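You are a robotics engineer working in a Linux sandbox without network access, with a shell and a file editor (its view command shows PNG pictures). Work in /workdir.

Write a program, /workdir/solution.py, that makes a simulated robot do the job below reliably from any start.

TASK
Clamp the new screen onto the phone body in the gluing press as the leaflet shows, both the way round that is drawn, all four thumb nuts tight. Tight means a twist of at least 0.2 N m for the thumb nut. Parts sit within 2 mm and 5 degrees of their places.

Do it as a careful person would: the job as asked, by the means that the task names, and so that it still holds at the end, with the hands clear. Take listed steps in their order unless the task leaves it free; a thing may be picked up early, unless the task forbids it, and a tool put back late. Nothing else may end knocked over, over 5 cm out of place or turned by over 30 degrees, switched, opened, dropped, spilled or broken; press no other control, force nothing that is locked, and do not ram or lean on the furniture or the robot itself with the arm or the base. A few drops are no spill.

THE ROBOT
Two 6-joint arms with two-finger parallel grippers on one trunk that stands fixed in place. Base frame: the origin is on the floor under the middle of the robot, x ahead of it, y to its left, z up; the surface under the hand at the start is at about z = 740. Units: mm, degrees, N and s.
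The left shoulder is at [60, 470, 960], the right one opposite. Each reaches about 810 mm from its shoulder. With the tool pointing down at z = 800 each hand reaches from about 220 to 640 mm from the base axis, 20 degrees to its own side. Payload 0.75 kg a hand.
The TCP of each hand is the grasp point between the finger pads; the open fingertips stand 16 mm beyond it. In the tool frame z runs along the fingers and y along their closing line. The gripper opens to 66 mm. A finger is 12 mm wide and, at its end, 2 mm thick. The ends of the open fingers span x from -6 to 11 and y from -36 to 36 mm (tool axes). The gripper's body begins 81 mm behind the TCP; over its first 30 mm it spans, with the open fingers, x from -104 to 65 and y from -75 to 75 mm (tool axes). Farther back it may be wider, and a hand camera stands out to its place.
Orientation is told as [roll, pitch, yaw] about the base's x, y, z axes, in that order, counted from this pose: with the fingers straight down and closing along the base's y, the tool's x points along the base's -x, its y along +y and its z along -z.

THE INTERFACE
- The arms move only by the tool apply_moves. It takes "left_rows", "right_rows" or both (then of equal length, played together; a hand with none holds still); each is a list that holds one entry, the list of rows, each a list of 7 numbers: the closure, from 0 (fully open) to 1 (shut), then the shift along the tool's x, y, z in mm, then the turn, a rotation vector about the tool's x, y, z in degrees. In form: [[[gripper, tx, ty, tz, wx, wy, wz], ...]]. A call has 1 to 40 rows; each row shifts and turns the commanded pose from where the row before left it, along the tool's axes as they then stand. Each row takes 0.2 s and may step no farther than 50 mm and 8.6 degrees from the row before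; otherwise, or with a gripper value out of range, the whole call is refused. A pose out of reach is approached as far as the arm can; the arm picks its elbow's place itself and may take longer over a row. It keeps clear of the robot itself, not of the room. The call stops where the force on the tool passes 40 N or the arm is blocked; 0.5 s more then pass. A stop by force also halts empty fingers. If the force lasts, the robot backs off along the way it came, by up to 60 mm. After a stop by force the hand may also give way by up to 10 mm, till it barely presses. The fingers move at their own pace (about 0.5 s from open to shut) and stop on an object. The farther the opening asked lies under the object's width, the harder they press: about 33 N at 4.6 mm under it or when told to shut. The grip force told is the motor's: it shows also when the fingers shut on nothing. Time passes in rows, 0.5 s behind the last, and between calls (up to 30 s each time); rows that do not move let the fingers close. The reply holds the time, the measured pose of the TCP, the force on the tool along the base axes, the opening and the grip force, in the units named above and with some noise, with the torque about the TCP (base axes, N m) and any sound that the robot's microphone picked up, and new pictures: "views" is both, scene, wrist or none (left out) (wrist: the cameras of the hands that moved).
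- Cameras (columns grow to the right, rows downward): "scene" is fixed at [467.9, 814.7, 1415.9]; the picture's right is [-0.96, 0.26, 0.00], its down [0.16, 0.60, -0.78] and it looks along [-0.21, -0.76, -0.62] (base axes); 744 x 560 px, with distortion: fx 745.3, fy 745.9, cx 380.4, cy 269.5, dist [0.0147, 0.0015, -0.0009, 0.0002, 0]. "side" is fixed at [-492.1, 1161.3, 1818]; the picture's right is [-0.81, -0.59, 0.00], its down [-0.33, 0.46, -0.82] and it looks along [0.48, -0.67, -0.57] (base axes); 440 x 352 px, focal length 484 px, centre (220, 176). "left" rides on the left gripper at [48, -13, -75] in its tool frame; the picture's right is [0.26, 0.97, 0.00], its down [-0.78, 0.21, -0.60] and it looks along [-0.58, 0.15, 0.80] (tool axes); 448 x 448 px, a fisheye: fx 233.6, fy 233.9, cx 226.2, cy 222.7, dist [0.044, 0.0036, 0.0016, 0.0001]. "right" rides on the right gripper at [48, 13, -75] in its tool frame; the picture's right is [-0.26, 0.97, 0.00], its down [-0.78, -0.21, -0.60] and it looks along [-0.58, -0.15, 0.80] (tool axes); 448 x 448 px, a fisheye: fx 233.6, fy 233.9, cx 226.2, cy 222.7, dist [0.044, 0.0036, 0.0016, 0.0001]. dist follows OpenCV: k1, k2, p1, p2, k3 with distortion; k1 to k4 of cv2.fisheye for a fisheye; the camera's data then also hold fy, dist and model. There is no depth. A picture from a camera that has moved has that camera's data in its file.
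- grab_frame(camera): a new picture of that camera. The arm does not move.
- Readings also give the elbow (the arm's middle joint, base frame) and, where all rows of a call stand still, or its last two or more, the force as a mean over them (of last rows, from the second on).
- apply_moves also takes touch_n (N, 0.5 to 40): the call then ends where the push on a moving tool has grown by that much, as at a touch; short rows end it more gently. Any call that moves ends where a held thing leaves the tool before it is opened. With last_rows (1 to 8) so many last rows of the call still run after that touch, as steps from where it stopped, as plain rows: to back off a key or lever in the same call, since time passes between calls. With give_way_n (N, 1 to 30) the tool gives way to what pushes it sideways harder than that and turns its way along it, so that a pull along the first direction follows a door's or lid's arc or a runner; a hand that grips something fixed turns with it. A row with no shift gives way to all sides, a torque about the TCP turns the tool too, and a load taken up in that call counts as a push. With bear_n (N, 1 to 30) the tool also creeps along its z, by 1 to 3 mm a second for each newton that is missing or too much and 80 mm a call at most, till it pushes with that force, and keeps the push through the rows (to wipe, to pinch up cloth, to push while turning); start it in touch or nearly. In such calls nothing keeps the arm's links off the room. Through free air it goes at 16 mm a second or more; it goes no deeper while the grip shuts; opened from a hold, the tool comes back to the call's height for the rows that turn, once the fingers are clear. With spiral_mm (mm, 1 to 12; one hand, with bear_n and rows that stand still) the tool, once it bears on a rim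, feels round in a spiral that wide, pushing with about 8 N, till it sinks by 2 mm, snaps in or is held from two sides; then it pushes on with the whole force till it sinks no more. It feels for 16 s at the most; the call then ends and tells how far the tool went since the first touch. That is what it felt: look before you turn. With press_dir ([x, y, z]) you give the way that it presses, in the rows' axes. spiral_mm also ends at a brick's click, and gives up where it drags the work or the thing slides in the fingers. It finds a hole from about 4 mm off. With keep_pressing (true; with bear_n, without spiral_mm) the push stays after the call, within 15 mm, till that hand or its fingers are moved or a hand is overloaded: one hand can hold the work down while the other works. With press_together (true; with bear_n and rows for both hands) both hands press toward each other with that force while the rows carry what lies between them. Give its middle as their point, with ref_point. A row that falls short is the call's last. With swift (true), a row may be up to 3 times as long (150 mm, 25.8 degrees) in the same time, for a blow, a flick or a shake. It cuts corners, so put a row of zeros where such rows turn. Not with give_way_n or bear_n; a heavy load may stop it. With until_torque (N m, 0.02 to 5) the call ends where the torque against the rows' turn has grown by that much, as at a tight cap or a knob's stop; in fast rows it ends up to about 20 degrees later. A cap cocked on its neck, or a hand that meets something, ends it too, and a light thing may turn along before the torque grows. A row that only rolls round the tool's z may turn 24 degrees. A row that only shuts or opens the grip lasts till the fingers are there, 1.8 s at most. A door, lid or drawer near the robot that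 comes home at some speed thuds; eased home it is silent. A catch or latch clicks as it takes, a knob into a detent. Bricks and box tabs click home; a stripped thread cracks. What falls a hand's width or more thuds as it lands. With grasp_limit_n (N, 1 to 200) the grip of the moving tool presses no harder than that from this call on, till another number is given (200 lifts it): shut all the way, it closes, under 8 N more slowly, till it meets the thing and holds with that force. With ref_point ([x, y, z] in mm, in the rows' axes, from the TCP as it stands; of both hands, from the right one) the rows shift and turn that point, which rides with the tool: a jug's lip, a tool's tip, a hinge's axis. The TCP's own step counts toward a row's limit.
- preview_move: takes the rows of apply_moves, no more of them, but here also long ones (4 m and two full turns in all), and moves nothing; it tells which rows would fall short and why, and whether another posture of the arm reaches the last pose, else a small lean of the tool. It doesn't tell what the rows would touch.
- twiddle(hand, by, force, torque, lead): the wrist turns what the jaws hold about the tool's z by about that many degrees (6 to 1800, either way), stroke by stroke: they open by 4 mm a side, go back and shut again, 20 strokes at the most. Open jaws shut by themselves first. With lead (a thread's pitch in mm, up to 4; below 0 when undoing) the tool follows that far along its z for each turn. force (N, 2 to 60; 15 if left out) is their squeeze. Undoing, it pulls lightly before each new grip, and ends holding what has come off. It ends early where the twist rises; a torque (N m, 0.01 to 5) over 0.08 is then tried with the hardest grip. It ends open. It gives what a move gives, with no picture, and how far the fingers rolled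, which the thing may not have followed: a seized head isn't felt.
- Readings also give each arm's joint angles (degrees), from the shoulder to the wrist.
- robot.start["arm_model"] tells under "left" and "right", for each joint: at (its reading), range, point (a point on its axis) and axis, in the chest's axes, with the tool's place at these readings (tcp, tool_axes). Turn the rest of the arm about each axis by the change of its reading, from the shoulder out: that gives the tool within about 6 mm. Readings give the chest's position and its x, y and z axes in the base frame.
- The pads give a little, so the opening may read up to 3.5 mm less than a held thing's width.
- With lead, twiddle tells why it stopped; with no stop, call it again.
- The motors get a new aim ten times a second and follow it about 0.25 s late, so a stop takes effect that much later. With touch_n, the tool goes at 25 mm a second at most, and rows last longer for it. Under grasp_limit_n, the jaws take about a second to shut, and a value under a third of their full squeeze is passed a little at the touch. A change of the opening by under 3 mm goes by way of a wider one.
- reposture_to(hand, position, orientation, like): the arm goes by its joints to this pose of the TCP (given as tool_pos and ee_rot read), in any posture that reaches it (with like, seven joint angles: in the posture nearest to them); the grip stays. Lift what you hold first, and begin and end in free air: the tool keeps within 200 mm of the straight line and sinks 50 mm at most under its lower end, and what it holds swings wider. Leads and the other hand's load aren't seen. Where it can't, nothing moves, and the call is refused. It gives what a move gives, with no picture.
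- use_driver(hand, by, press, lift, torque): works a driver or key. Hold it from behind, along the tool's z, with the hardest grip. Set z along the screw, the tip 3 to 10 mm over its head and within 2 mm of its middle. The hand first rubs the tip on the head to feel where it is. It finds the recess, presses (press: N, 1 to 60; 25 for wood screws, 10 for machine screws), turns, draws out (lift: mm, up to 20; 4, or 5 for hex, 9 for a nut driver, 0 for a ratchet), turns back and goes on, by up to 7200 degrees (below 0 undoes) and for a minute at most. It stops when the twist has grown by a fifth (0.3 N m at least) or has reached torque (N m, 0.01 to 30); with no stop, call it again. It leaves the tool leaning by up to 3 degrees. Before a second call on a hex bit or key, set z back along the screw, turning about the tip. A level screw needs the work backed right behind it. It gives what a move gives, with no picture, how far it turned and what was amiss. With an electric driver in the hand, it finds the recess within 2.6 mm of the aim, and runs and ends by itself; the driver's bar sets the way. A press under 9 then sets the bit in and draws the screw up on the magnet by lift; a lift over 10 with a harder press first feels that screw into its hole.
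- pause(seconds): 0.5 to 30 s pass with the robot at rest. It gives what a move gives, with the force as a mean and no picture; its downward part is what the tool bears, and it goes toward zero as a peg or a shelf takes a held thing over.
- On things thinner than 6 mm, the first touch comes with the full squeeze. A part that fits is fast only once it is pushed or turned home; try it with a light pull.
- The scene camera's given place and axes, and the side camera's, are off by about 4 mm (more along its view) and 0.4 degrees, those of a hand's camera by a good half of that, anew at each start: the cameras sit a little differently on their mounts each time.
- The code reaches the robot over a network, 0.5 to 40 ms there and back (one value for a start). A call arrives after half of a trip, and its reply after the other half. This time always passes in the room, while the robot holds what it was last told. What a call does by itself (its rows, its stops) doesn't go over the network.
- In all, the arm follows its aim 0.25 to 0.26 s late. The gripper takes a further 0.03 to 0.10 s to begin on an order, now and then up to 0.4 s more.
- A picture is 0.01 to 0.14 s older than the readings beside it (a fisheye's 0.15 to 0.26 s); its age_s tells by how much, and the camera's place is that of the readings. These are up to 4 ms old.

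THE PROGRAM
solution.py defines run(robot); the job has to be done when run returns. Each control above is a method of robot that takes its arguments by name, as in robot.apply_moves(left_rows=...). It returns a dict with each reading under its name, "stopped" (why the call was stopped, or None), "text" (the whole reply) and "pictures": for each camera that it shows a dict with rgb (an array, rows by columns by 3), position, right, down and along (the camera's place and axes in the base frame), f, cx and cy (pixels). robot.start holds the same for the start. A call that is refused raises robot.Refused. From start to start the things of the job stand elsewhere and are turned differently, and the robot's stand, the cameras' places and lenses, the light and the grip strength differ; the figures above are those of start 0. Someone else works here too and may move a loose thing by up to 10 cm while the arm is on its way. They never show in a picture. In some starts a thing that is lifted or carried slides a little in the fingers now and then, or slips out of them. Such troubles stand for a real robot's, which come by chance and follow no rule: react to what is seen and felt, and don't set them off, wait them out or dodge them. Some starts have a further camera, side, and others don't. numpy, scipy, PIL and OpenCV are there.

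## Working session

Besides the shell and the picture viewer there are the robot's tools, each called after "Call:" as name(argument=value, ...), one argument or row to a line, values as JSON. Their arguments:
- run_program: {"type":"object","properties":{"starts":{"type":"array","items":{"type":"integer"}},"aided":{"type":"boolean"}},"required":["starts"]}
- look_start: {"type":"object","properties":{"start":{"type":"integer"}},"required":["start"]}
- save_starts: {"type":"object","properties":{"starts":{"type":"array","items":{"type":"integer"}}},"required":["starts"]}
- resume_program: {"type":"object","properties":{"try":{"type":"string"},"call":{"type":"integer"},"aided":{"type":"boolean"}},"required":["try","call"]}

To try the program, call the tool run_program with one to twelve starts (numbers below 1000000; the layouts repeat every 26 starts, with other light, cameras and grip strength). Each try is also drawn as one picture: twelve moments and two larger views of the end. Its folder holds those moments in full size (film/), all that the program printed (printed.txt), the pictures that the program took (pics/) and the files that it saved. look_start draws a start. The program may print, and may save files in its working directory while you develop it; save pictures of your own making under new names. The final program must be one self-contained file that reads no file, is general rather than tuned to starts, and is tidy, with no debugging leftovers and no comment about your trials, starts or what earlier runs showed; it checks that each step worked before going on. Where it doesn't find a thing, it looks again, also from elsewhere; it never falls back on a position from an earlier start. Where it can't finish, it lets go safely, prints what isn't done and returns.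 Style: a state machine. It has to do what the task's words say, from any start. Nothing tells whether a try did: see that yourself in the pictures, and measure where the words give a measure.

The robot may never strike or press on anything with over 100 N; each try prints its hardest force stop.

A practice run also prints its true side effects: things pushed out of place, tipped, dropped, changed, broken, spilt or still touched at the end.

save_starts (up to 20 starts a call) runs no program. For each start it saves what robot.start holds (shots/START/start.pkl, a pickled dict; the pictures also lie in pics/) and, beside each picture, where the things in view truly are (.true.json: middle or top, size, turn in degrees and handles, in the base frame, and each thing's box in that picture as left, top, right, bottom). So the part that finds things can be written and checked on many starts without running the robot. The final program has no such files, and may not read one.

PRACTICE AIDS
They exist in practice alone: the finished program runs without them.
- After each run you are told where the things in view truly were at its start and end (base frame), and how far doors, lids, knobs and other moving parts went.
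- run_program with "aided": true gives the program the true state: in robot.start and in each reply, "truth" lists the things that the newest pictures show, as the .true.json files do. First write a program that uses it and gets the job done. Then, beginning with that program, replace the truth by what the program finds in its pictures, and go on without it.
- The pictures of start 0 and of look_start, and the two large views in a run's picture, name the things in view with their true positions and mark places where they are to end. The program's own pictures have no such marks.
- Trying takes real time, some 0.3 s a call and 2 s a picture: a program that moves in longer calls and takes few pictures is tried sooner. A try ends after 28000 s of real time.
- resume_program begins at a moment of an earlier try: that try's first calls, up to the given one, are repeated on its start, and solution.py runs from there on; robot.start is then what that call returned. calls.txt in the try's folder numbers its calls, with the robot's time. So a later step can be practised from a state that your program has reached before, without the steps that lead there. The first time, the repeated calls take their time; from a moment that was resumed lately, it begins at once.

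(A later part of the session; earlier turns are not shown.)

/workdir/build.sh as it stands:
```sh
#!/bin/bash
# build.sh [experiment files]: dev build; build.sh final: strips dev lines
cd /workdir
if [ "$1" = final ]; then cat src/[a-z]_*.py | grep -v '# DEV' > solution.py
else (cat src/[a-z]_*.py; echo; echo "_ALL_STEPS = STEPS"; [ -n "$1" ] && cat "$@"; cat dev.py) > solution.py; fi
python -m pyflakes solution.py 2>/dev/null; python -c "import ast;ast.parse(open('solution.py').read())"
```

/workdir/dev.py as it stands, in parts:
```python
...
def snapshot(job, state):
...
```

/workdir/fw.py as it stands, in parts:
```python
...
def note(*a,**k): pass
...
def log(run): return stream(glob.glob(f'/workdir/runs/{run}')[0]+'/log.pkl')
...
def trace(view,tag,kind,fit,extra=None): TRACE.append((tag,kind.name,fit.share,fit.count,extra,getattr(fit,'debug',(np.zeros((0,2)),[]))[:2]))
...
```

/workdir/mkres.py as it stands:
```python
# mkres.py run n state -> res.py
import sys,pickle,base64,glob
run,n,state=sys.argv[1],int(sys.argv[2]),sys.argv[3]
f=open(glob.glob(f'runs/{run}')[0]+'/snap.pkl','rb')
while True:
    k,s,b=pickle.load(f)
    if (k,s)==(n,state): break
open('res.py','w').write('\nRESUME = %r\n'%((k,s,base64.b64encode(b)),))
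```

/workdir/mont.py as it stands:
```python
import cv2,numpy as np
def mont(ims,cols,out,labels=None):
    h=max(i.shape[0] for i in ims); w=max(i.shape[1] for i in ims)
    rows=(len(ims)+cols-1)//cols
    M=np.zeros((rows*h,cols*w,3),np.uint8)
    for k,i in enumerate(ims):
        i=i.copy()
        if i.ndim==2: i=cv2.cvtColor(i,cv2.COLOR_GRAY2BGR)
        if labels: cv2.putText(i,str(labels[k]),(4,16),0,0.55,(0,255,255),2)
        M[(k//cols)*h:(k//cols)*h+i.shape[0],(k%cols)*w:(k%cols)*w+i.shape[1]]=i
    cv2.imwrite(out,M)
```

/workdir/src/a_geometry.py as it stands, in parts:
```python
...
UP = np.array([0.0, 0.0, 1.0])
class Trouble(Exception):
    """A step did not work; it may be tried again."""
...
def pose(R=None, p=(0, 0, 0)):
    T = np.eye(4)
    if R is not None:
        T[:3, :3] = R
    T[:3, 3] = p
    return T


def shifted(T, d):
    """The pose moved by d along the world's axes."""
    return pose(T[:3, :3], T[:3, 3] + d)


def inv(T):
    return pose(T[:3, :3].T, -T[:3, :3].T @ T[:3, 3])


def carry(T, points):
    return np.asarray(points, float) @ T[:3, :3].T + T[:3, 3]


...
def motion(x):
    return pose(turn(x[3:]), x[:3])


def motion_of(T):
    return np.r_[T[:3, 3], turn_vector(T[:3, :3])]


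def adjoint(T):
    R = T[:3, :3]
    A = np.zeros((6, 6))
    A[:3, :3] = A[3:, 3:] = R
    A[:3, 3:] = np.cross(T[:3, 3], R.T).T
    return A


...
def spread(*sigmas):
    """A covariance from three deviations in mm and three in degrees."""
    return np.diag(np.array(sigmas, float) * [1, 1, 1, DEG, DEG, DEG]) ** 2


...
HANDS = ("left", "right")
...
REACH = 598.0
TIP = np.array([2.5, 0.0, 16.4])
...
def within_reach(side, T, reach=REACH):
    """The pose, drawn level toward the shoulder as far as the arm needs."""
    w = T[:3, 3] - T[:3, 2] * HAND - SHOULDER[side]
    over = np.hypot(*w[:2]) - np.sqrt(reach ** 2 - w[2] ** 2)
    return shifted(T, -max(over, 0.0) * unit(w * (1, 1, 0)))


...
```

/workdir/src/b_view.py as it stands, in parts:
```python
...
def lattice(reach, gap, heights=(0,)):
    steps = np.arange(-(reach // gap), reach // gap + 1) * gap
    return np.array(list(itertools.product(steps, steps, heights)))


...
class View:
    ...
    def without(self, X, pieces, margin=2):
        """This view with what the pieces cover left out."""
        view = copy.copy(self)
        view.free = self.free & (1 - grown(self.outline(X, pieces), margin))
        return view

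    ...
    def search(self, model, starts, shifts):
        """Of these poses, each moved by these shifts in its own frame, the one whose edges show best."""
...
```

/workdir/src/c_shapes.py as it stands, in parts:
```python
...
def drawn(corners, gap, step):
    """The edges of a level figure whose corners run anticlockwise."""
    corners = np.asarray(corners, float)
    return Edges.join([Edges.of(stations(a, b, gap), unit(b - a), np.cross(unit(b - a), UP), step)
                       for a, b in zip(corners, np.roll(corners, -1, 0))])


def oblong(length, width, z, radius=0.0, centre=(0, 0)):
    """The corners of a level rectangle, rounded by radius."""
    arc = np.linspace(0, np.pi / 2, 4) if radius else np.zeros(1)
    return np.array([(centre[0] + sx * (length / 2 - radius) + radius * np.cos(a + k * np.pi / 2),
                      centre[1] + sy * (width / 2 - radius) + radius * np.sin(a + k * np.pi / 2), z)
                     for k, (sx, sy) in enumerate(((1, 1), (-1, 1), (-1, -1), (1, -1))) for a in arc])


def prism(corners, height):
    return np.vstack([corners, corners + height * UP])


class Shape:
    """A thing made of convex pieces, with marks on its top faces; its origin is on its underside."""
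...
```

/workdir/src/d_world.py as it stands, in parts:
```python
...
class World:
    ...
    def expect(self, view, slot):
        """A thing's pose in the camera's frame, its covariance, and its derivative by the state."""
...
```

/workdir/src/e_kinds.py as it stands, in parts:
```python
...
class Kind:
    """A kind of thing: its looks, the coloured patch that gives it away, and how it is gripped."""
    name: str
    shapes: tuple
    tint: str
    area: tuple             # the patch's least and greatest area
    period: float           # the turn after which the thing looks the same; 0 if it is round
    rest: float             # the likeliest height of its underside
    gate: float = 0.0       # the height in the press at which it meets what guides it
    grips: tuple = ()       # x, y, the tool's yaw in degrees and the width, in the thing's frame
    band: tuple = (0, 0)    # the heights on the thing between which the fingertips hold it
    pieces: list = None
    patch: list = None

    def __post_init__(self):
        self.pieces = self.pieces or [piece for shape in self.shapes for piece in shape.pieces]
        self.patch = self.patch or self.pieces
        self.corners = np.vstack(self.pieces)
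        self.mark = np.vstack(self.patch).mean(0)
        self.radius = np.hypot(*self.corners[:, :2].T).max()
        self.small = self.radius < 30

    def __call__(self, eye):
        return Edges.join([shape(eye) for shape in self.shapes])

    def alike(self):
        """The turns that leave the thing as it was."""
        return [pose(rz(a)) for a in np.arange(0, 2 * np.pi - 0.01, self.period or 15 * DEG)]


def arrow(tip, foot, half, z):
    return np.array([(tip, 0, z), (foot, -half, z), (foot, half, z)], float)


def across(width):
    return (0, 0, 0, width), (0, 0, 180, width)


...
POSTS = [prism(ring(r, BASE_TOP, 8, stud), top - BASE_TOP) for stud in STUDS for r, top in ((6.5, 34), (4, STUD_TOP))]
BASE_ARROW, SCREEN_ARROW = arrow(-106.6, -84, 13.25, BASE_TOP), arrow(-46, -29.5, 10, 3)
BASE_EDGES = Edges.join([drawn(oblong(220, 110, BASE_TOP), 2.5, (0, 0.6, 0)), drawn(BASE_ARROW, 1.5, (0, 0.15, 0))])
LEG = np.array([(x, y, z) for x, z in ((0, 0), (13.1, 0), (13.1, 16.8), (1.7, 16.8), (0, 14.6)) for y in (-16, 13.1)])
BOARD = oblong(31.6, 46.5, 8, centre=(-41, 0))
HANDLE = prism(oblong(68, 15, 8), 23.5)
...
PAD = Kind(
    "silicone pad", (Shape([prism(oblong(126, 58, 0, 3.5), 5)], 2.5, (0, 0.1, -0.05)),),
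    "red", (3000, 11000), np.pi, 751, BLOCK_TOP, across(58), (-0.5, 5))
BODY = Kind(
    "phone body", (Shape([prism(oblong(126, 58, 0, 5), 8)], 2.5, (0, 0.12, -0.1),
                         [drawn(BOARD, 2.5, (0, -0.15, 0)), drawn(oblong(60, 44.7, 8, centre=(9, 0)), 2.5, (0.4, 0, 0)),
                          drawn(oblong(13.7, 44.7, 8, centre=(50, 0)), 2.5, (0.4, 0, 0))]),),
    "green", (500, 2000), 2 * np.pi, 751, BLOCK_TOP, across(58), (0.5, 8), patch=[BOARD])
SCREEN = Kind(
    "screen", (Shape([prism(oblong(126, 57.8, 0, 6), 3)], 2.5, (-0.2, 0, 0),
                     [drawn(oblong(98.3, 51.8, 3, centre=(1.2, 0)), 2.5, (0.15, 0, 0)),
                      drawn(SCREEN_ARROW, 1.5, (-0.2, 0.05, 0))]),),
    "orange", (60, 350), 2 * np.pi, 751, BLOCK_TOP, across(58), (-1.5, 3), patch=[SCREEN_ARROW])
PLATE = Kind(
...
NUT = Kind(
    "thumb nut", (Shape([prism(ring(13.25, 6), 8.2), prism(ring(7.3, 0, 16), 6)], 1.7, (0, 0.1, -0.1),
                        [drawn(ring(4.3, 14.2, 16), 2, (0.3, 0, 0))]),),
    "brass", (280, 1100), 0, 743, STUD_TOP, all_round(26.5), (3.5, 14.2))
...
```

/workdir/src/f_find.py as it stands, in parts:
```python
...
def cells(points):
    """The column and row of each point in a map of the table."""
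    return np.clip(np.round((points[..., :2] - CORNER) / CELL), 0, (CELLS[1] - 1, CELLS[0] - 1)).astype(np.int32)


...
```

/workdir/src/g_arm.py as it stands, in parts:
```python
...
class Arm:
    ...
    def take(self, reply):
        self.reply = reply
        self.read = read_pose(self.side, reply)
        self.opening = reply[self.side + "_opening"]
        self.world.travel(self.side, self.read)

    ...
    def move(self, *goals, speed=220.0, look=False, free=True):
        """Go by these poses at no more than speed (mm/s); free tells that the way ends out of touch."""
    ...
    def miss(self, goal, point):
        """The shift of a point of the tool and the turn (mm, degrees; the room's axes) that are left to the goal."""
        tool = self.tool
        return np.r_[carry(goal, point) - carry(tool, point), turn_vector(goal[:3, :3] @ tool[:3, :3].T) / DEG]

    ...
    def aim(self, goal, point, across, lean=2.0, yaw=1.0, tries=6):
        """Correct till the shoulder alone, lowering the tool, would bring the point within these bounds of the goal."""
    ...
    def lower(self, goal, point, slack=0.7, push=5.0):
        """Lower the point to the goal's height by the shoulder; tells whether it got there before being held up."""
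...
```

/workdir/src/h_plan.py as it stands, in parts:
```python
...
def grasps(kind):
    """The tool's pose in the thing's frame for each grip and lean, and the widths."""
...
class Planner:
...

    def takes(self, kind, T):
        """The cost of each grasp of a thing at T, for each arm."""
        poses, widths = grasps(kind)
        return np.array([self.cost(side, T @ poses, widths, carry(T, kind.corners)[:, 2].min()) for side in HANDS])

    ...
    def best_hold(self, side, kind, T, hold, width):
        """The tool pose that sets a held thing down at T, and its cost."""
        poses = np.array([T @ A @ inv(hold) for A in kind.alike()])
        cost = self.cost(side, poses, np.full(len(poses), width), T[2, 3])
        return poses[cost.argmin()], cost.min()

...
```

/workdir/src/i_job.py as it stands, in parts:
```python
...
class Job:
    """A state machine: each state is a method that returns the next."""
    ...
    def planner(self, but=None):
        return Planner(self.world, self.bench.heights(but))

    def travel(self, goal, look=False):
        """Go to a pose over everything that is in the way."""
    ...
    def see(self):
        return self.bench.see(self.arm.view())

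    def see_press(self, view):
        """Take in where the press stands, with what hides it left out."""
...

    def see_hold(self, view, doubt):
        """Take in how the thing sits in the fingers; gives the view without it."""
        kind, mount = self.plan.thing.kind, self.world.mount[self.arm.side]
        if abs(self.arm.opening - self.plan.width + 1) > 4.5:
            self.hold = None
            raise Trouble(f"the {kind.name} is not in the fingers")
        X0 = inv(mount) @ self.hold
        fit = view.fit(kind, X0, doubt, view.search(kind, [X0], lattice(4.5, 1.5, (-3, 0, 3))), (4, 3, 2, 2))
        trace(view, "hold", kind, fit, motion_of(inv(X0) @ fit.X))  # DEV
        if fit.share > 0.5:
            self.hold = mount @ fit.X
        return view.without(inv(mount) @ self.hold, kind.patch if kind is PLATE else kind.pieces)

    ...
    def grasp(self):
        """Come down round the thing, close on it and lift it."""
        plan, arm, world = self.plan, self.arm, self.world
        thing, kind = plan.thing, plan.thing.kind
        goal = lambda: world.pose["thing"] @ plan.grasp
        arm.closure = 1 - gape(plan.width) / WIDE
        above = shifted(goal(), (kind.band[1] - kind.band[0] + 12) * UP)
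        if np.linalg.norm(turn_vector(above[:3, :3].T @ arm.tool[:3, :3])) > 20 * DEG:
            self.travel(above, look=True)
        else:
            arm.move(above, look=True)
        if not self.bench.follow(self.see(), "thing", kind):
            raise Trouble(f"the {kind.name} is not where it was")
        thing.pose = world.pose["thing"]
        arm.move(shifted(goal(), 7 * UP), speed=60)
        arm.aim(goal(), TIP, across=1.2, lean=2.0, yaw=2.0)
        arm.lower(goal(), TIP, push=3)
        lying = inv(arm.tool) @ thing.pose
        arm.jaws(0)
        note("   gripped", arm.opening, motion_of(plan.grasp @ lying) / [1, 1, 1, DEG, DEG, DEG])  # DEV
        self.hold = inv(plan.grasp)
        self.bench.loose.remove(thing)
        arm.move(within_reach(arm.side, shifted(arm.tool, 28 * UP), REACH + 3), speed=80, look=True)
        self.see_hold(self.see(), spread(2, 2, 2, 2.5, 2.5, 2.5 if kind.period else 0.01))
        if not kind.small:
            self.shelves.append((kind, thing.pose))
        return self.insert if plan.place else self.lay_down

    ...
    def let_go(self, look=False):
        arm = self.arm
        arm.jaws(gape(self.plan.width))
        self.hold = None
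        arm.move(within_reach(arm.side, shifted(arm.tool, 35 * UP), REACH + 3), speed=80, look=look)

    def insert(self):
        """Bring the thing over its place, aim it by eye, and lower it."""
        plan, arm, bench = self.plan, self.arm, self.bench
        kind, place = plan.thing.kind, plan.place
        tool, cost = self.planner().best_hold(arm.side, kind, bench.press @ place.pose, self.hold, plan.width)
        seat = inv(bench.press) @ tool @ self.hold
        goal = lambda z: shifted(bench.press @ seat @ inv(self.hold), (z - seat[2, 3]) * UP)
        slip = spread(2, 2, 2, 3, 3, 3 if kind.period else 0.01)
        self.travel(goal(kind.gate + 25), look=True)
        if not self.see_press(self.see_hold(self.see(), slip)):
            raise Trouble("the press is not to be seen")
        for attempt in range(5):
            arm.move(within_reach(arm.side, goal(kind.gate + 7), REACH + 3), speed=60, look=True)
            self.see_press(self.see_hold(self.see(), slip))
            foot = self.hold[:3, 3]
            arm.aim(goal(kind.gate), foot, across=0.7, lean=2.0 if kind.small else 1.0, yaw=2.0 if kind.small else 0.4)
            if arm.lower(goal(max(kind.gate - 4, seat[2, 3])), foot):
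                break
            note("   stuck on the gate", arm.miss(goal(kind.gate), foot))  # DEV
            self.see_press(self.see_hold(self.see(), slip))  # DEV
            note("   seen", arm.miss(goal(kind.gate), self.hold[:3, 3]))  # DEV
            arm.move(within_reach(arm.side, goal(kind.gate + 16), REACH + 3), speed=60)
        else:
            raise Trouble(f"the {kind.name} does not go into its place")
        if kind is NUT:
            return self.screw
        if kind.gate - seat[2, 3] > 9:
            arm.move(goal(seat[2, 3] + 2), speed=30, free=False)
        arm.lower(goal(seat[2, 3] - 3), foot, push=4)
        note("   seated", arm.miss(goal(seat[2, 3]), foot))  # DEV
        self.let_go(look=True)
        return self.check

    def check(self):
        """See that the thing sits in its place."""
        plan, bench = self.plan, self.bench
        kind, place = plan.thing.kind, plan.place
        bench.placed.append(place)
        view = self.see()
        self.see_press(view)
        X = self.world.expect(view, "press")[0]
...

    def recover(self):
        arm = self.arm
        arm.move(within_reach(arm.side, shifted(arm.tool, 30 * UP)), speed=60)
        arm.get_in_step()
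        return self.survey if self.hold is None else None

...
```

View /workdir/v/s.png

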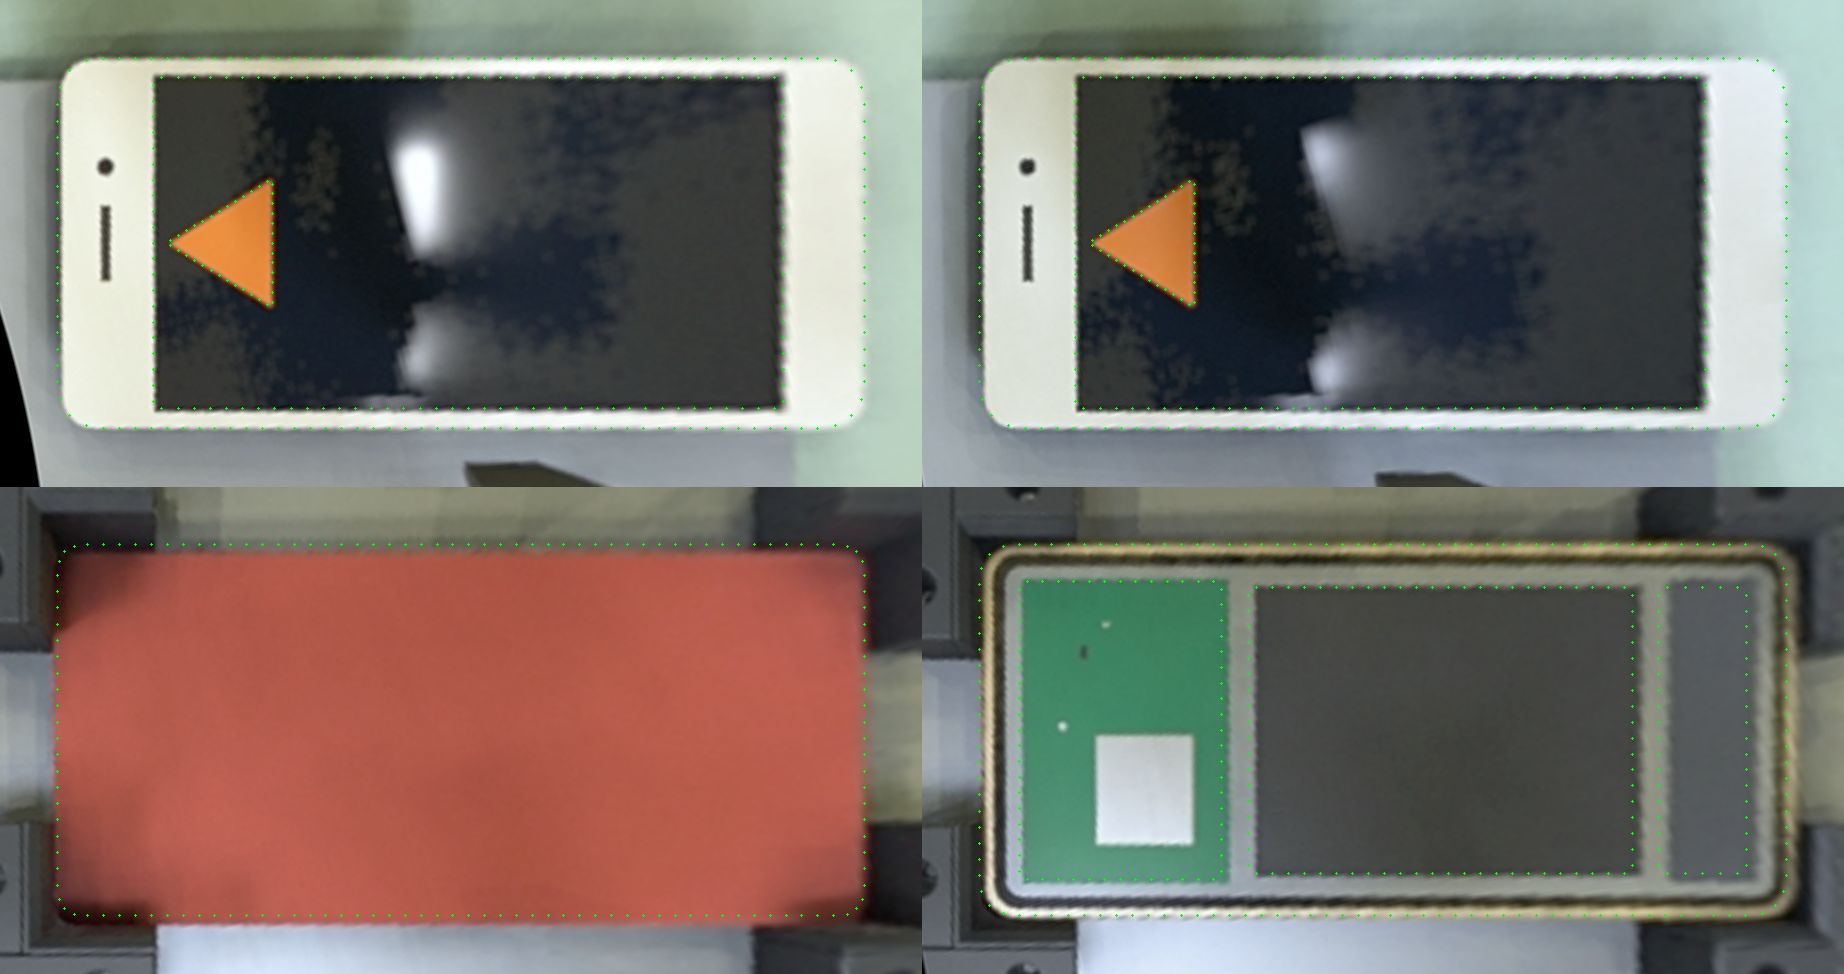

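```bash
cd /workdir; python - <<'E'
s=open('src/e_kinds.py').read()
s=s.replace("arrow(-46, -29.5, 10, 3)","arrow(-46.7, -30.1, 10.05, 3)")
s=s.replace("BOARD = oblong(31.6, 46.5, 8, centre=(-41, 0))","BOARD = oblong(31.9, 46.9, 8, centre=(-41.3, 0))")
s=s.replace("Shape([prism(oblong(126, 58, 0, 3.5), 5)]","Shape([prism(oblong(126.4, 58.3, 0, 3.5), 5)]")
s=s.replace('''Shape([prism(oblong(126, 58, 0, 5), 8)], 2.5, (0, 0.12, -0.1),
                         [drawn(BOARD, 2.5, (0, -0.15, 0)), drawn(oblong(60, 44.7, 8, centre=(9, 0)), 2.5, (0.4, 0, 0)),
                          drawn(oblong(13.7, 44.7, 8, centre=(50, 0)), 2.5, (0.4, 0, 0))]),),''','''Shape([prism(oblong(126.8, 58.4, 0, 5), 8)], 2.5, (0, 0.12, -0.1),
                         [drawn(BOARD, 2.5, (0, -0.15, 0)), drawn(oblong(60.5, 45.1, 8, centre=(9.05, 0)), 2.5, (0.4, 0, 0)),
                          drawn(oblong(13.8, 46.9, 8, centre=(50.4, 0)), 2.5, (0.4, 0, 0))]),),''')
s=s.replace("oblong(126, 57.8, 0, 6)","oblong(126, 58.1, 0, 5.5)").replace("oblong(98.3, 51.8, 3, centre=(1.2, 0))","oblong(98.9, 52.3, 3, centre=(0.8, 0))")
s=s.replace("across(58), (-1.5, 3)","across(58), (-0.7, 3)").replace("across(58), (-0.5, 5)","across(58), (0.5, 5)").replace("across(58), (0.5, 8)","across(58), (1.5, 8)")
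open('src/e_kinds.py','w').write(s)

s=open('src/h_plan.py').read()
s=s.replace('''        poses, widths = grasps(kind)
        return np.array([self.cost(side, T @ poses, widths, carry(T, kind.corners)[:, 2].min()) for side in HANDS])''','''        poses, widths = grasps(kind)
        return np.array([self.cost(side, T @ poses, widths, self.floor(kind, T)) for side in HANDS])''')
s=s.replace('''    def takes(self''','''    def floor(self, kind, T):
        """The height of what a thing at T rests on."""
        low, (column, row) = carry(T, kind.corners)[:, 2].min(), cells(T[:3, 3])
        return self.tight[row, column] if low < self.tight[row, column] < low + 8 else low

    def takes(self''')
s=s.replace("np.full(len(poses), width), T[2, 3])","np.full(len(poses), width), self.floor(kind, T))")
open('src/h_plan.py','w').write(s)

s=open('src/i_job.py').read()
s=s.replace('''    def see_hold(self, view, doubt):
        """Take in how the thing sits in the fingers; gives the view without it."""''','''    def see_hold(self):
        """Take in how the thing sits in the fingers; gives the view without it."""
        view = self.see()''')
s=s.replace('''        fit = view.fit(kind, X0, doubt, view.search(kind, [X0], lattice(4.5, 1.5, (-3, 0, 3))), (4, 3, 2, 2))
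''','''        A = adjoint(inv(self.hold) @ pose(p=TIP))
        doubt = A @ spread(2, 0.5, 1.5, 0.5, 3, 0.7) @ A.T
        fit = view.fit(kind, X0, doubt, view.search(kind, [X0], lattice(4.5, 1.5, (-3, 0, 3))), (4, 3, 2, 2))
''')
s=s.replace('''        self.hold = inv(plan.grasp)
''','''        self.hold = self.clamped(lying)
''')
s=s.replace("self.see_hold(self.see(), spread(2, 2, 2, 2.5, 2.5, 2.5 if kind.period else 0.01))","self.see_hold()")
s=s.replace('''    def see_hold(self):''','''    def clamped(self, lying):
        """A thing's pose in the tool's frame once the fingers have centred it from where it lay."""
        off = motion_of(lying @ self.plan.grasp)
        return motion(off * (1, 0, 1, 0.5, 1, 0)) @ inv(self.plan.grasp)

    def see_hold(self):''')
a=s.index("    def insert(");b=s.index("    def recover(")
s=s[:a]+'''    def insert(self):
        """Bring the thing over its place, aim it by eye, and lower it."""
        plan, arm, bench = self.plan, self.arm, self.bench
        kind, place = plan.thing.kind, plan.place
        tool, cost = self.planner().best_hold(arm.side, kind, bench.press @ place.pose, self.hold, plan.width)
        seat = inv(bench.press) @ tool @ self.hold
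        goal = lambda z: shifted(bench.press @ seat @ inv(self.hold), (z - seat[2, 3]) * UP)
        self.travel(goal(kind.gate + 25), look=True)
        if not self.see_press(self.see_hold()):
            raise Trouble("the press is not to be seen")
        for attempt in range(8):
            arm.move(within_reach(arm.side, goal(kind.gate + 8), REACH + 3), speed=60, look=True)
            self.see_press(self.see_hold())
            foot = self.hold[:3, 3]
            lowest = seat[2, 3] + max(0, 1 - carry(inv(self.hold), TIP)[2])
            through = max(kind.gate - kind.entry, lowest + 1)
            arm.aim(goal(through), foot, across=0.7, lean=2.0 if kind.small else 1.0, yaw=2.0 if kind.small else 0.4)
            down = arm.lower(goal(through), foot, push=9 if kind.small else 5)
            if down and (through < kind.gate - 2 or np.hypot(*arm.miss(goal(through), foot)[:2]) < 1.2):
                break
            note("   not through", down, arm.miss(goal(kind.gate), foot))  # DEV
            arm.move(within_reach(arm.side, goal(kind.gate + 16), REACH + 3), speed=60)
        else:
            raise Trouble(f"the {kind.name} does not go into its place")
        if kind is NUT:
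            return self.screw
        if through - lowest > 6:
            arm.move(goal(lowest + 2), speed=30, free=False)
        arm.lower(goal(lowest - 2), foot, push=4)
        note("   seated", arm.miss(goal(seat[2, 3]), foot))  # DEV
        self.let_go(look=True)
        return self.check

    def seating(self, place):
        """How far a part lies from its place (shift and turn), if the present picture shows it there."""
        kind, view = place.kind, self.see()
        self.see_press(view)
        press = self.world.expect(view, "press")[0]
        view, X0 = view.without(press, POSTS, 1), press @ place.pose
        fit = view.fit(kind, X0, spread(2, 2, 2, 1.5, 1.5, 3 if kind.period else 0.01),
                       view.search(kind, [X0], lattice(4.5, 1.5, (0, 3, 6))), (4, 3, 2, 2))
        trace(view, "check", kind, fit, motion_of(inv(X0) @ fit.X))  # DEV
        return motion_of(inv(X0) @ fit.X) if fit.share > 0.5 and fit.count > 20 else None

    def check(self):
        """See that the thing sits in its place."""
        plan, bench = self.plan, self.bench
        kind, place = plan.thing.kind, plan.place
        bench.placed.append(place)
        off = self.seating(place)
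        self.troubles = 0
        return self.choose

'''+s[b:]
open('src/i_job.py','w').write(s)
s=open('src/e_kinds.py').read()
s=s.replace('''    pieces: list = None
''','''    entry: float = 3.5      # how far it sinks past the gate before it is surely guided
    pieces: list = None
''')
open('src/e_kinds.py','w').write(s)
E
cat > exp.py <<'E'

NUT.entry = -1.0
def screw(self):
    arm, bench, place = self.arm, self.bench, self.plan.place
    foot = self.hold[:3, 3]
    goal = shifted(arm.tool, -10 * UP)
    arm.lower(goal, foot, push=8)
    at = lambda: carry(inv(bench.press) @ arm.tool, foot) - place.pose[:3, 3] * (1, 1, 0)
    note("nut rests at", at(), arm.reply["right_joint angles" if arm.side == "right" else "left_joint angles"], show=True)
    self.see_hold()
    snapshot(self, self.screw)
    for k in range(5):
        arm.take(self.robot.twiddle(hand=arm.side, by=720, force=20, torque=0.3, lead=1.25))
        note("twiddle", at(), arm.reply["text"][:0], arm.reply["stopped"], show=True)
        note(arm.reply["text"])
        note(self.seating(place), show=True)
    return None
Job.screw = screw
E
python mkres.py 009_start24 176 choose; ./build.sh exp.py res.py
```

```text
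(no output)
```

Call:
resume_program(
  try="009_start24",
  call=176,
  aided=true,
)

```text
start 24: the program ran to its end; ended at 382 s after 85 calls; force stops 0; side effects: pr screen is still touched; picture: runs/010_start24/film.png
truly, at the start (base frame, mm): press base middle [431.0, 118.0, 767.0], turned -90.0 degrees; corner block middle [269.0, -52.0, 753.0], turned 66.0 degrees; nylon washer middle [285.0, -119.0, 755.0], turned -90.0 degrees; corner block middle [272.0, -167.0, 753.0], turned 89.0 degrees; nylon washer middle [351.0, -119.0, 755.0], turned -90.0 degrees; corner block middle [346.0, -72.0, 753.0], turned 85.0 degrees; nylon washer middle [417.0, -120.0, 755.0], turned -90.0 degrees; corner block middle [459.0, -80.0, 753.0], turned -168.0 degrees; nylon washer middle [483.0, -120.0, 755.0], turned -90.0 degrees; silicone pad middle [305.0, 369.0, 755.0], turned 4.0 degrees; silicone pad middle [458.0, 379.0, 755.0], turned 4.0 degrees; phone body middle [465.0, 290.0, 757.0], turned -176.0 degrees; new screen middle [311.0, 279.0, 754.0], turned -176.0 degrees; pressure plate middle [270.0, 92.0, 756.0], turned -88.0 degrees; thumb nut middle [333.0, -188.0, 750.0], turned 153.0 degrees; thumb nut middle [659.0, -161.0, 747.0], turned 78.0 degrees
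truly, at the end (base frame, mm): press base middle [431.0, 118.0, 767.0], turned -90.0 degrees; corner block middle [460.0, 180.0, 762.0], turned 2.0 degrees; nylon washer middle [285.0, -119.0, 755.0], turned -90.0 degrees; corner block middle [403.0, 55.0, 762.0], turned 179.0 degrees; nylon washer middle [351.0, -120.0, 755.0], turned -90.0 degrees; corner block middle [403.0, 180.0, 762.0], turned 90.0 degrees; nylon washer middle [417.0, -120.0, 755.0], turned -90.0 degrees; corner block middle [466.0, 48.0, 769.0], turned -88.0 degrees; nylon washer middle [483.0, -120.0, 755.0], turned -90.0 degrees; silicone pad middle [305.0, 369.0, 755.0], turned 4.0 degrees; silicone pad middle [431.0, 118.0, 756.0], turned -90.0 degrees; phone body middle [435.0, 112.0, 769.0], turned -88.0 degrees; new screen middle [430.0, 119.0, 815.0], turned -91.0 degrees; pressure plate middle [270.0, 92.0, 756.0], turned -88.0 degrees; thumb nut middle [332.0, -188.0, 750.0], turned 155.0 degrees; thumb nut middle [659.0, -161.0, 747.0], turned 78.0 degrees
84 380s TROUBLE the screen does not go into its place
cpu 4 s
```

```bash
cd /workdir; cat >> exp.py <<'E'
_run0 = run
def run(robot):
    global STEPS
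    T = robot.start["truth"]
    T = T if isinstance(T, list) else sum(T.values(), [])
    base = [t for t in T if t["name"] == "press base"][0]
    if base["centre"][1] > 100:
        STEPS = STEPS[7:]
    _run0(robot)
E
python - <<'E'
import pickle
exec(open('/workdir/fw.py').read())
o=log('009_start24')[0];print(type(o['truth']), str(o['truth'])[:400])
E
./build.sh exp.py
```

```text
<class 'list'> [{'name': 'press base', 'centre': [431.0, 118.0, 767.0], 'size': [220.0, 110.0, 55.0], 'yaw': -90.0, 'tilt': 0, 'foot_top_z': [740.0, 795.0]}, {'name': 'corner block', 'centre': [269.0, -52.0, 753.0], 'size': [29.0, 29.0, 17.0], 'yaw': 66.0, 'tilt': 0, 'foot_top_z': [745.0, 762.0]}, {'name': 'nylon washer', 'centre': [285.0, -119.0, 755.0], 'size': [20.0, 20.0, 4.0], 'yaw': -90.0, 'tilt': 0, 'foot
```

Call:
run_program(
  starts=[24,21,3,16],
  aided=true,
)

```text
start 24: the program ran to its end; ended at 291 s after 40 calls; force stops 0; side effects: none; picture: runs/011_start24/film.png
truly, at the start (base frame, mm): press base middle [431.0, 118.0, 767.0], turned -90.0 degrees; corner block middle [269.0, -52.0, 753.0], turned 66.0 degrees; nylon washer middle [285.0, -119.0, 755.0], turned -90.0 degrees; corner block middle [272.0, -167.0, 753.0], turned 89.0 degrees; nylon washer middle [351.0, -119.0, 755.0], turned -90.0 degrees; corner block middle [346.0, -72.0, 753.0], turned 85.0 degrees; nylon washer middle [417.0, -120.0, 755.0], turned -90.0 degrees; corner block middle [459.0, -80.0, 753.0], turned -168.0 degrees; nylon washer middle [483.0, -120.0, 755.0], turned -90.0 degrees; silicone pad middle [305.0, 369.0, 755.0], turned 4.0 degrees; silicone pad middle [458.0, 379.0, 755.0], turned 4.0 degrees; phone body middle [465.0, 290.0,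 757.0], turned -176.0 degrees; new screen middle [311.0, 279.0, 754.0], turned -176.0 degrees; pressure plate middle [270.0, 92.0, 756.0], turned -88.0 degrees; thumb nut middle [333.0, -188.0, 750.0], turned 153.0 degrees; thumb nut middle [659.0, -161.0, 747.0], turned 78.0 degrees
truly, at the end (base frame, mm): press base middle [432.0, 117.0, 767.0], turned -89.0 degrees; corner block middle [269.0, -52.0, 753.0], turned 66.0 degrees; nylon washer middle [285.0, -119.0, 755.0], turned -90.0 degrees; corner block middle [272.0, -166.0, 753.0], turned 89.0 degrees; nylon washer middle [351.0, -119.0, 755.0], turned -90.0 degrees; corner block middle [346.0, -72.0, 753.0], turned 85.0 degrees; nylon washer middle [417.0, -120.0, 755.0], turned -90.0 degrees; corner block middle [459.0, -80.0, 753.0], turned -168.0 degrees; nylon washer middle [483.0, -120.0, 755.0], turned -90.0 degrees; silicone pad middle [305.0, 369.0, 755.0], turned 4.0 degrees; silicone pad middle [458.0, 379.0, 755.0], turned 4.0 degrees; phone body middle [465.0, 290.0, 757.0], turned -176.0 degrees; new screen middle [311.0, 279.0, 754.0], turned -176.0 degrees; pressure plate middle [270.0, 92.0, 756.0], turned -88.0 degrees; thumb nut middle [400.0, 24.0, 799.0], turned -135.0 degrees; thumb nut middle [659.0, -161.0, 747.0], turned 78.0 degrees
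29 73s nut rests at [ 0.6  -0.23 54.96] [56.7, 55.6, 0.0, 48.5, -2.9, 67.2, -5.0]
31 138s twiddle [-8.   -2.09 23.83]  the grip shut on nothing
32 138s None
33 201s twiddle [-10.72  -1.68  16.25]  the force on the tool changed by as much as was asked; the commanded pose is now the measured one
34 201s [-0.6   0.17  6.43  0.01  0.   -0.  ]
35 221s twiddle [-16.39  -2.43  21.06]  the grip shut on nothing
36 221s [ 1.04 -0.4   5.65 -0.   -0.01  0.  ]
37 253s twiddle [-10.47   0.39  15.91]  the grip shut on nothing
38 253s None
39 291s twiddle [-23.48 -37.34  10.02]  the grip shut on nothing
40 291s None
cpu 29 s

start 21: the program ran to its end; ended at 324 s after 223 calls; force stops 0; side effects: pr pad1 is still touched; picture: runs/011_start21/film.png
truly, at the start (base frame, mm): press base middle [434.0, 59.0, 767.0], turned -93.0 degrees; corner block middle [280.0, -99.0, 753.0], turned -90.0 degrees; nylon washer middle [281.0, -162.0, 755.0], turned -90.0 degrees; corner block middle [410.0, -228.0, 753.0], turned 15.0 degrees; nylon washer middle [347.0, -162.0, 755.0], turned -90.0 degrees; corner block middle [414.0, -101.0, 753.0], turned 90.0 degrees; nylon washer middle [413.0, -162.0, 755.0], turned -90.0 degrees; corner block middle [583.0, -249.0, 748.0], turned -91.0 degrees; nylon washer middle [479.0, -162.0, 755.0], turned -90.0 degrees; silicone pad middle [306.0, 335.0, 755.0], turned -2.0 degrees; silicone pad middle [460.0, 329.0, 755.0], turned -2.0 degrees; phone body middle [457.0, 239.0, 757.0], turned 178.0 degrees; new screen middle [303.0, 245.0, 754.0], turned 178.0 degrees; pressure plate middle [277.0, 74.0, 756.0], turned -92.0 degrees; thumb nut middle [468.0, -231.0, 750.0], turned -124.0 degrees; thumb nut middle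 [270.0, -213.0, 752.0], turned 167.0 degrees
truly, at the end (base frame, mm): press base middle [434.0, 59.0, 767.0], turned -93.0 degrees; corner block middle [409.0, 123.0, 762.0], turned 87.0 degrees; nylon washer middle [281.0, -162.0, 755.0], turned -90.0 degrees; corner block middle [458.0, -5.0, 762.0], turned -93.0 degrees; nylon washer middle [347.0, -162.0, 755.0], turned -90.0 degrees; corner block middle [403.0, -1.0, 762.0], turned 178.0 degrees; nylon washer middle [413.0, -162.0, 755.0], turned -90.0 degrees; corner block middle [465.0, 120.0, 762.0], turned -3.0 degrees; nylon washer middle [479.0, -162.0, 755.0], turned -90.0 degrees; silicone pad middle [306.0, 335.0, 755.0], turned -2.0 degrees; silicone pad middle [434.0, 60.0, 813.0], turned -93.0 degrees; phone body middle [457.0, 239.0, 757.0], turned 178.0 degrees; new screen middle [303.0, 245.0, 754.0], turned 178.0 degrees; pressure plate middle [277.0, 74.0, 756.0], turned -92.0 degrees; thumb nut middle [468.0, -231.0, 750.0], turned -124.0 degrees; thumb nut middle [270.0, -213.0, 752.0], turned 166.0 degrees
222 323s TROUBLE the silicone pad does not go into its place
cpu 53 s

start 3: the program ran to its end; ended at 463 s after 258 calls; force stops 0; side effects: pr plate is still touched; picture: runs/011_start3/film.png
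truly, at the start (base frame, mm): press base middle [465.0, 22.0, 767.0], turned -87.0 degrees; corner block middle [286.0, -277.0, 753.0], turned 137.0 degrees; nylon washer middle [281.0, -212.0, 755.0], turned -90.0 degrees; corner block middle [441.0, -303.0, 748.0], turned -27.0 degrees; nylon washer middle [347.0, -212.0, 755.0], turned -90.0 degrees; corner block middle [359.0, -300.0, 748.0], turned 57.0 degrees; nylon washer middle [413.0, -212.0, 755.0], turned -90.0 degrees; corner block middle [426.0, -128.0, 753.0], turned -29.0 degrees; nylon washer middle [479.0, -212.0, 755.0], turned -90.0 degrees; silicone pad middle [308.0, 275.0, 755.0], turned 0.0 degrees; silicone pad middle [462.0, 275.0, 755.0], turned 0.0 degrees; phone body middle [462.0, 185.0, 757.0], turned -180.0 degrees; new screen middle [308.0, 185.0, 754.0], turned -180.0 degrees; pressure plate middle [267.0, 12.0, 756.0], turned -88.0 degrees; thumb nut middle [617.0, -313.0, 747.0], turned -114.0 degrees; thumb nut middle [552.0, -288.0, 747.0], turned 148.0 degrees
truly, at the end (base frame, mm): press base middle [465.0, 22.0, 767.0], turned -87.0 degrees; corner block middle [491.0, 86.0, 762.0], turned 2.0 degrees; nylon washer middle [281.0, -212.0, 755.0], turned -90.0 degrees; corner block middle [434.0, 83.0, 763.0], turned 93.0 degrees; nylon washer middle [347.0, -212.0, 755.0], turned -90.0 degrees; corner block middle [440.0, -41.0, 762.0], turned -177.0 degrees; nylon washer middle [413.0, -212.0, 755.0], turned -90.0 degrees; corner block middle [497.0, -39.0, 762.0], turned -87.0 degrees; nylon washer middle [479.0, -212.0, 755.0], turned -90.0 degrees; silicone pad middle [466.0, 22.0, 772.0], turned 92.0 degrees; silicone pad middle [465.0, 23.0, 756.0], turned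 -87.0 degrees; phone body middle [466.0, 21.0, 763.0], turned -87.0 degrees; new screen middle [464.0, 23.0, 768.0], turned -87.0 degrees; pressure plate middle [468.0, 27.0, 862.0], turned -87.0 degrees; thumb nut middle [617.0, -313.0, 747.0], turned -114.0 degrees; thumb nut middle [552.0, -288.0, 747.0], turned 148.0 degrees
11 46s TROUBLE the corner block is out of reach
257 461s TROUBLE the press is not to be seen
cpu 103 s

start 16: the program ran to its end; ended at 310 s after 197 calls; force stops 0; side effects: none; picture: runs/011_start16/film.png
truly, at the start (base frame, mm): press base middle [457.0, 18.0, 767.0], turned -93.0 degrees; corner block middle [296.0, -162.0, 753.0], turned 115.0 degrees; nylon washer middle [281.0, -212.0, 755.0], turned -90.0 degrees; corner block middle [359.0, -146.0, 753.0], turned -4.0 degrees; nylon washer middle [347.0, -212.0, 755.0], turned -90.0 degrees; corner block middle [410.0, -131.0, 753.0], turned 39.0 degrees; nylon washer middle [413.0, -212.0, 755.0], turned -90.0 degrees; corner block middle [482.0, -260.0, 753.0], turned -86.0 degrees; nylon washer middle [479.0, -212.0, 755.0], turned -90.0 degrees; silicone pad middle [309.0, 272.0, 755.0], turned -1.0 degrees; silicone pad middle [463.0, 271.0, 755.0], turned -1.0 degrees; phone body middle [462.0, 181.0, 757.0], turned 179.0 degrees; new screen middle [308.0, 182.0, 754.0], turned 179.0 degrees; pressure plate middle [300.0, 4.0, 756.0], turned -85.0 degrees; thumb nut middle [376.0, -298.0, 747.0], turned -6.0 degrees; thumb nut middle [565.0, -248.0, 747.0], turned 5.0 degrees
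truly, at the end (base frame, mm): press base middle [457.0, 18.0, 767.0], turned -93.0 degrees; corner block middle [426.0, -43.0, 763.0], turned 178.0 degrees; nylon washer middle [281.0, -212.0, 755.0], turned -90.0 degrees; corner block middle [488.0, 79.0, 762.0], turned -3.0 degrees; nylon washer middle [347.0, -212.0, 755.0], turned -90.0 degrees; corner block middle [431.0, 82.0, 762.0], turned 87.0 degrees; nylon washer middle [413.0, -212.0, 755.0], turned -90.0 degrees; corner block middle [482.0, -45.0, 762.0], turned -93.0 degrees; nylon washer middle [479.0, -212.0, 755.0], turned -90.0 degrees; silicone pad middle [309.0, 272.0, 755.0], turned -1.0 degrees; silicone pad middle [457.0, 18.0, 756.0], turned -93.0 degrees; phone body middle [449.0, 21.0, 770.0], turned -85.0 degrees; new screen middle [308.0, 182.0, 754.0], turned 179.0 degrees; pressure plate middle [300.0, 4.0, 756.0], turned -85.0 degrees; thumb nut middle [376.0, -298.0, 747.0], turned -6.0 degrees; thumb nut middle [565.0, -248.0, 747.0], turned 5.0 degrees
195 308s TROUBLE the left arm was stopped: stopped in row 2 (left hand): the held thing left the tool; the commanded pose is now the measured one
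cpu 56 s
```

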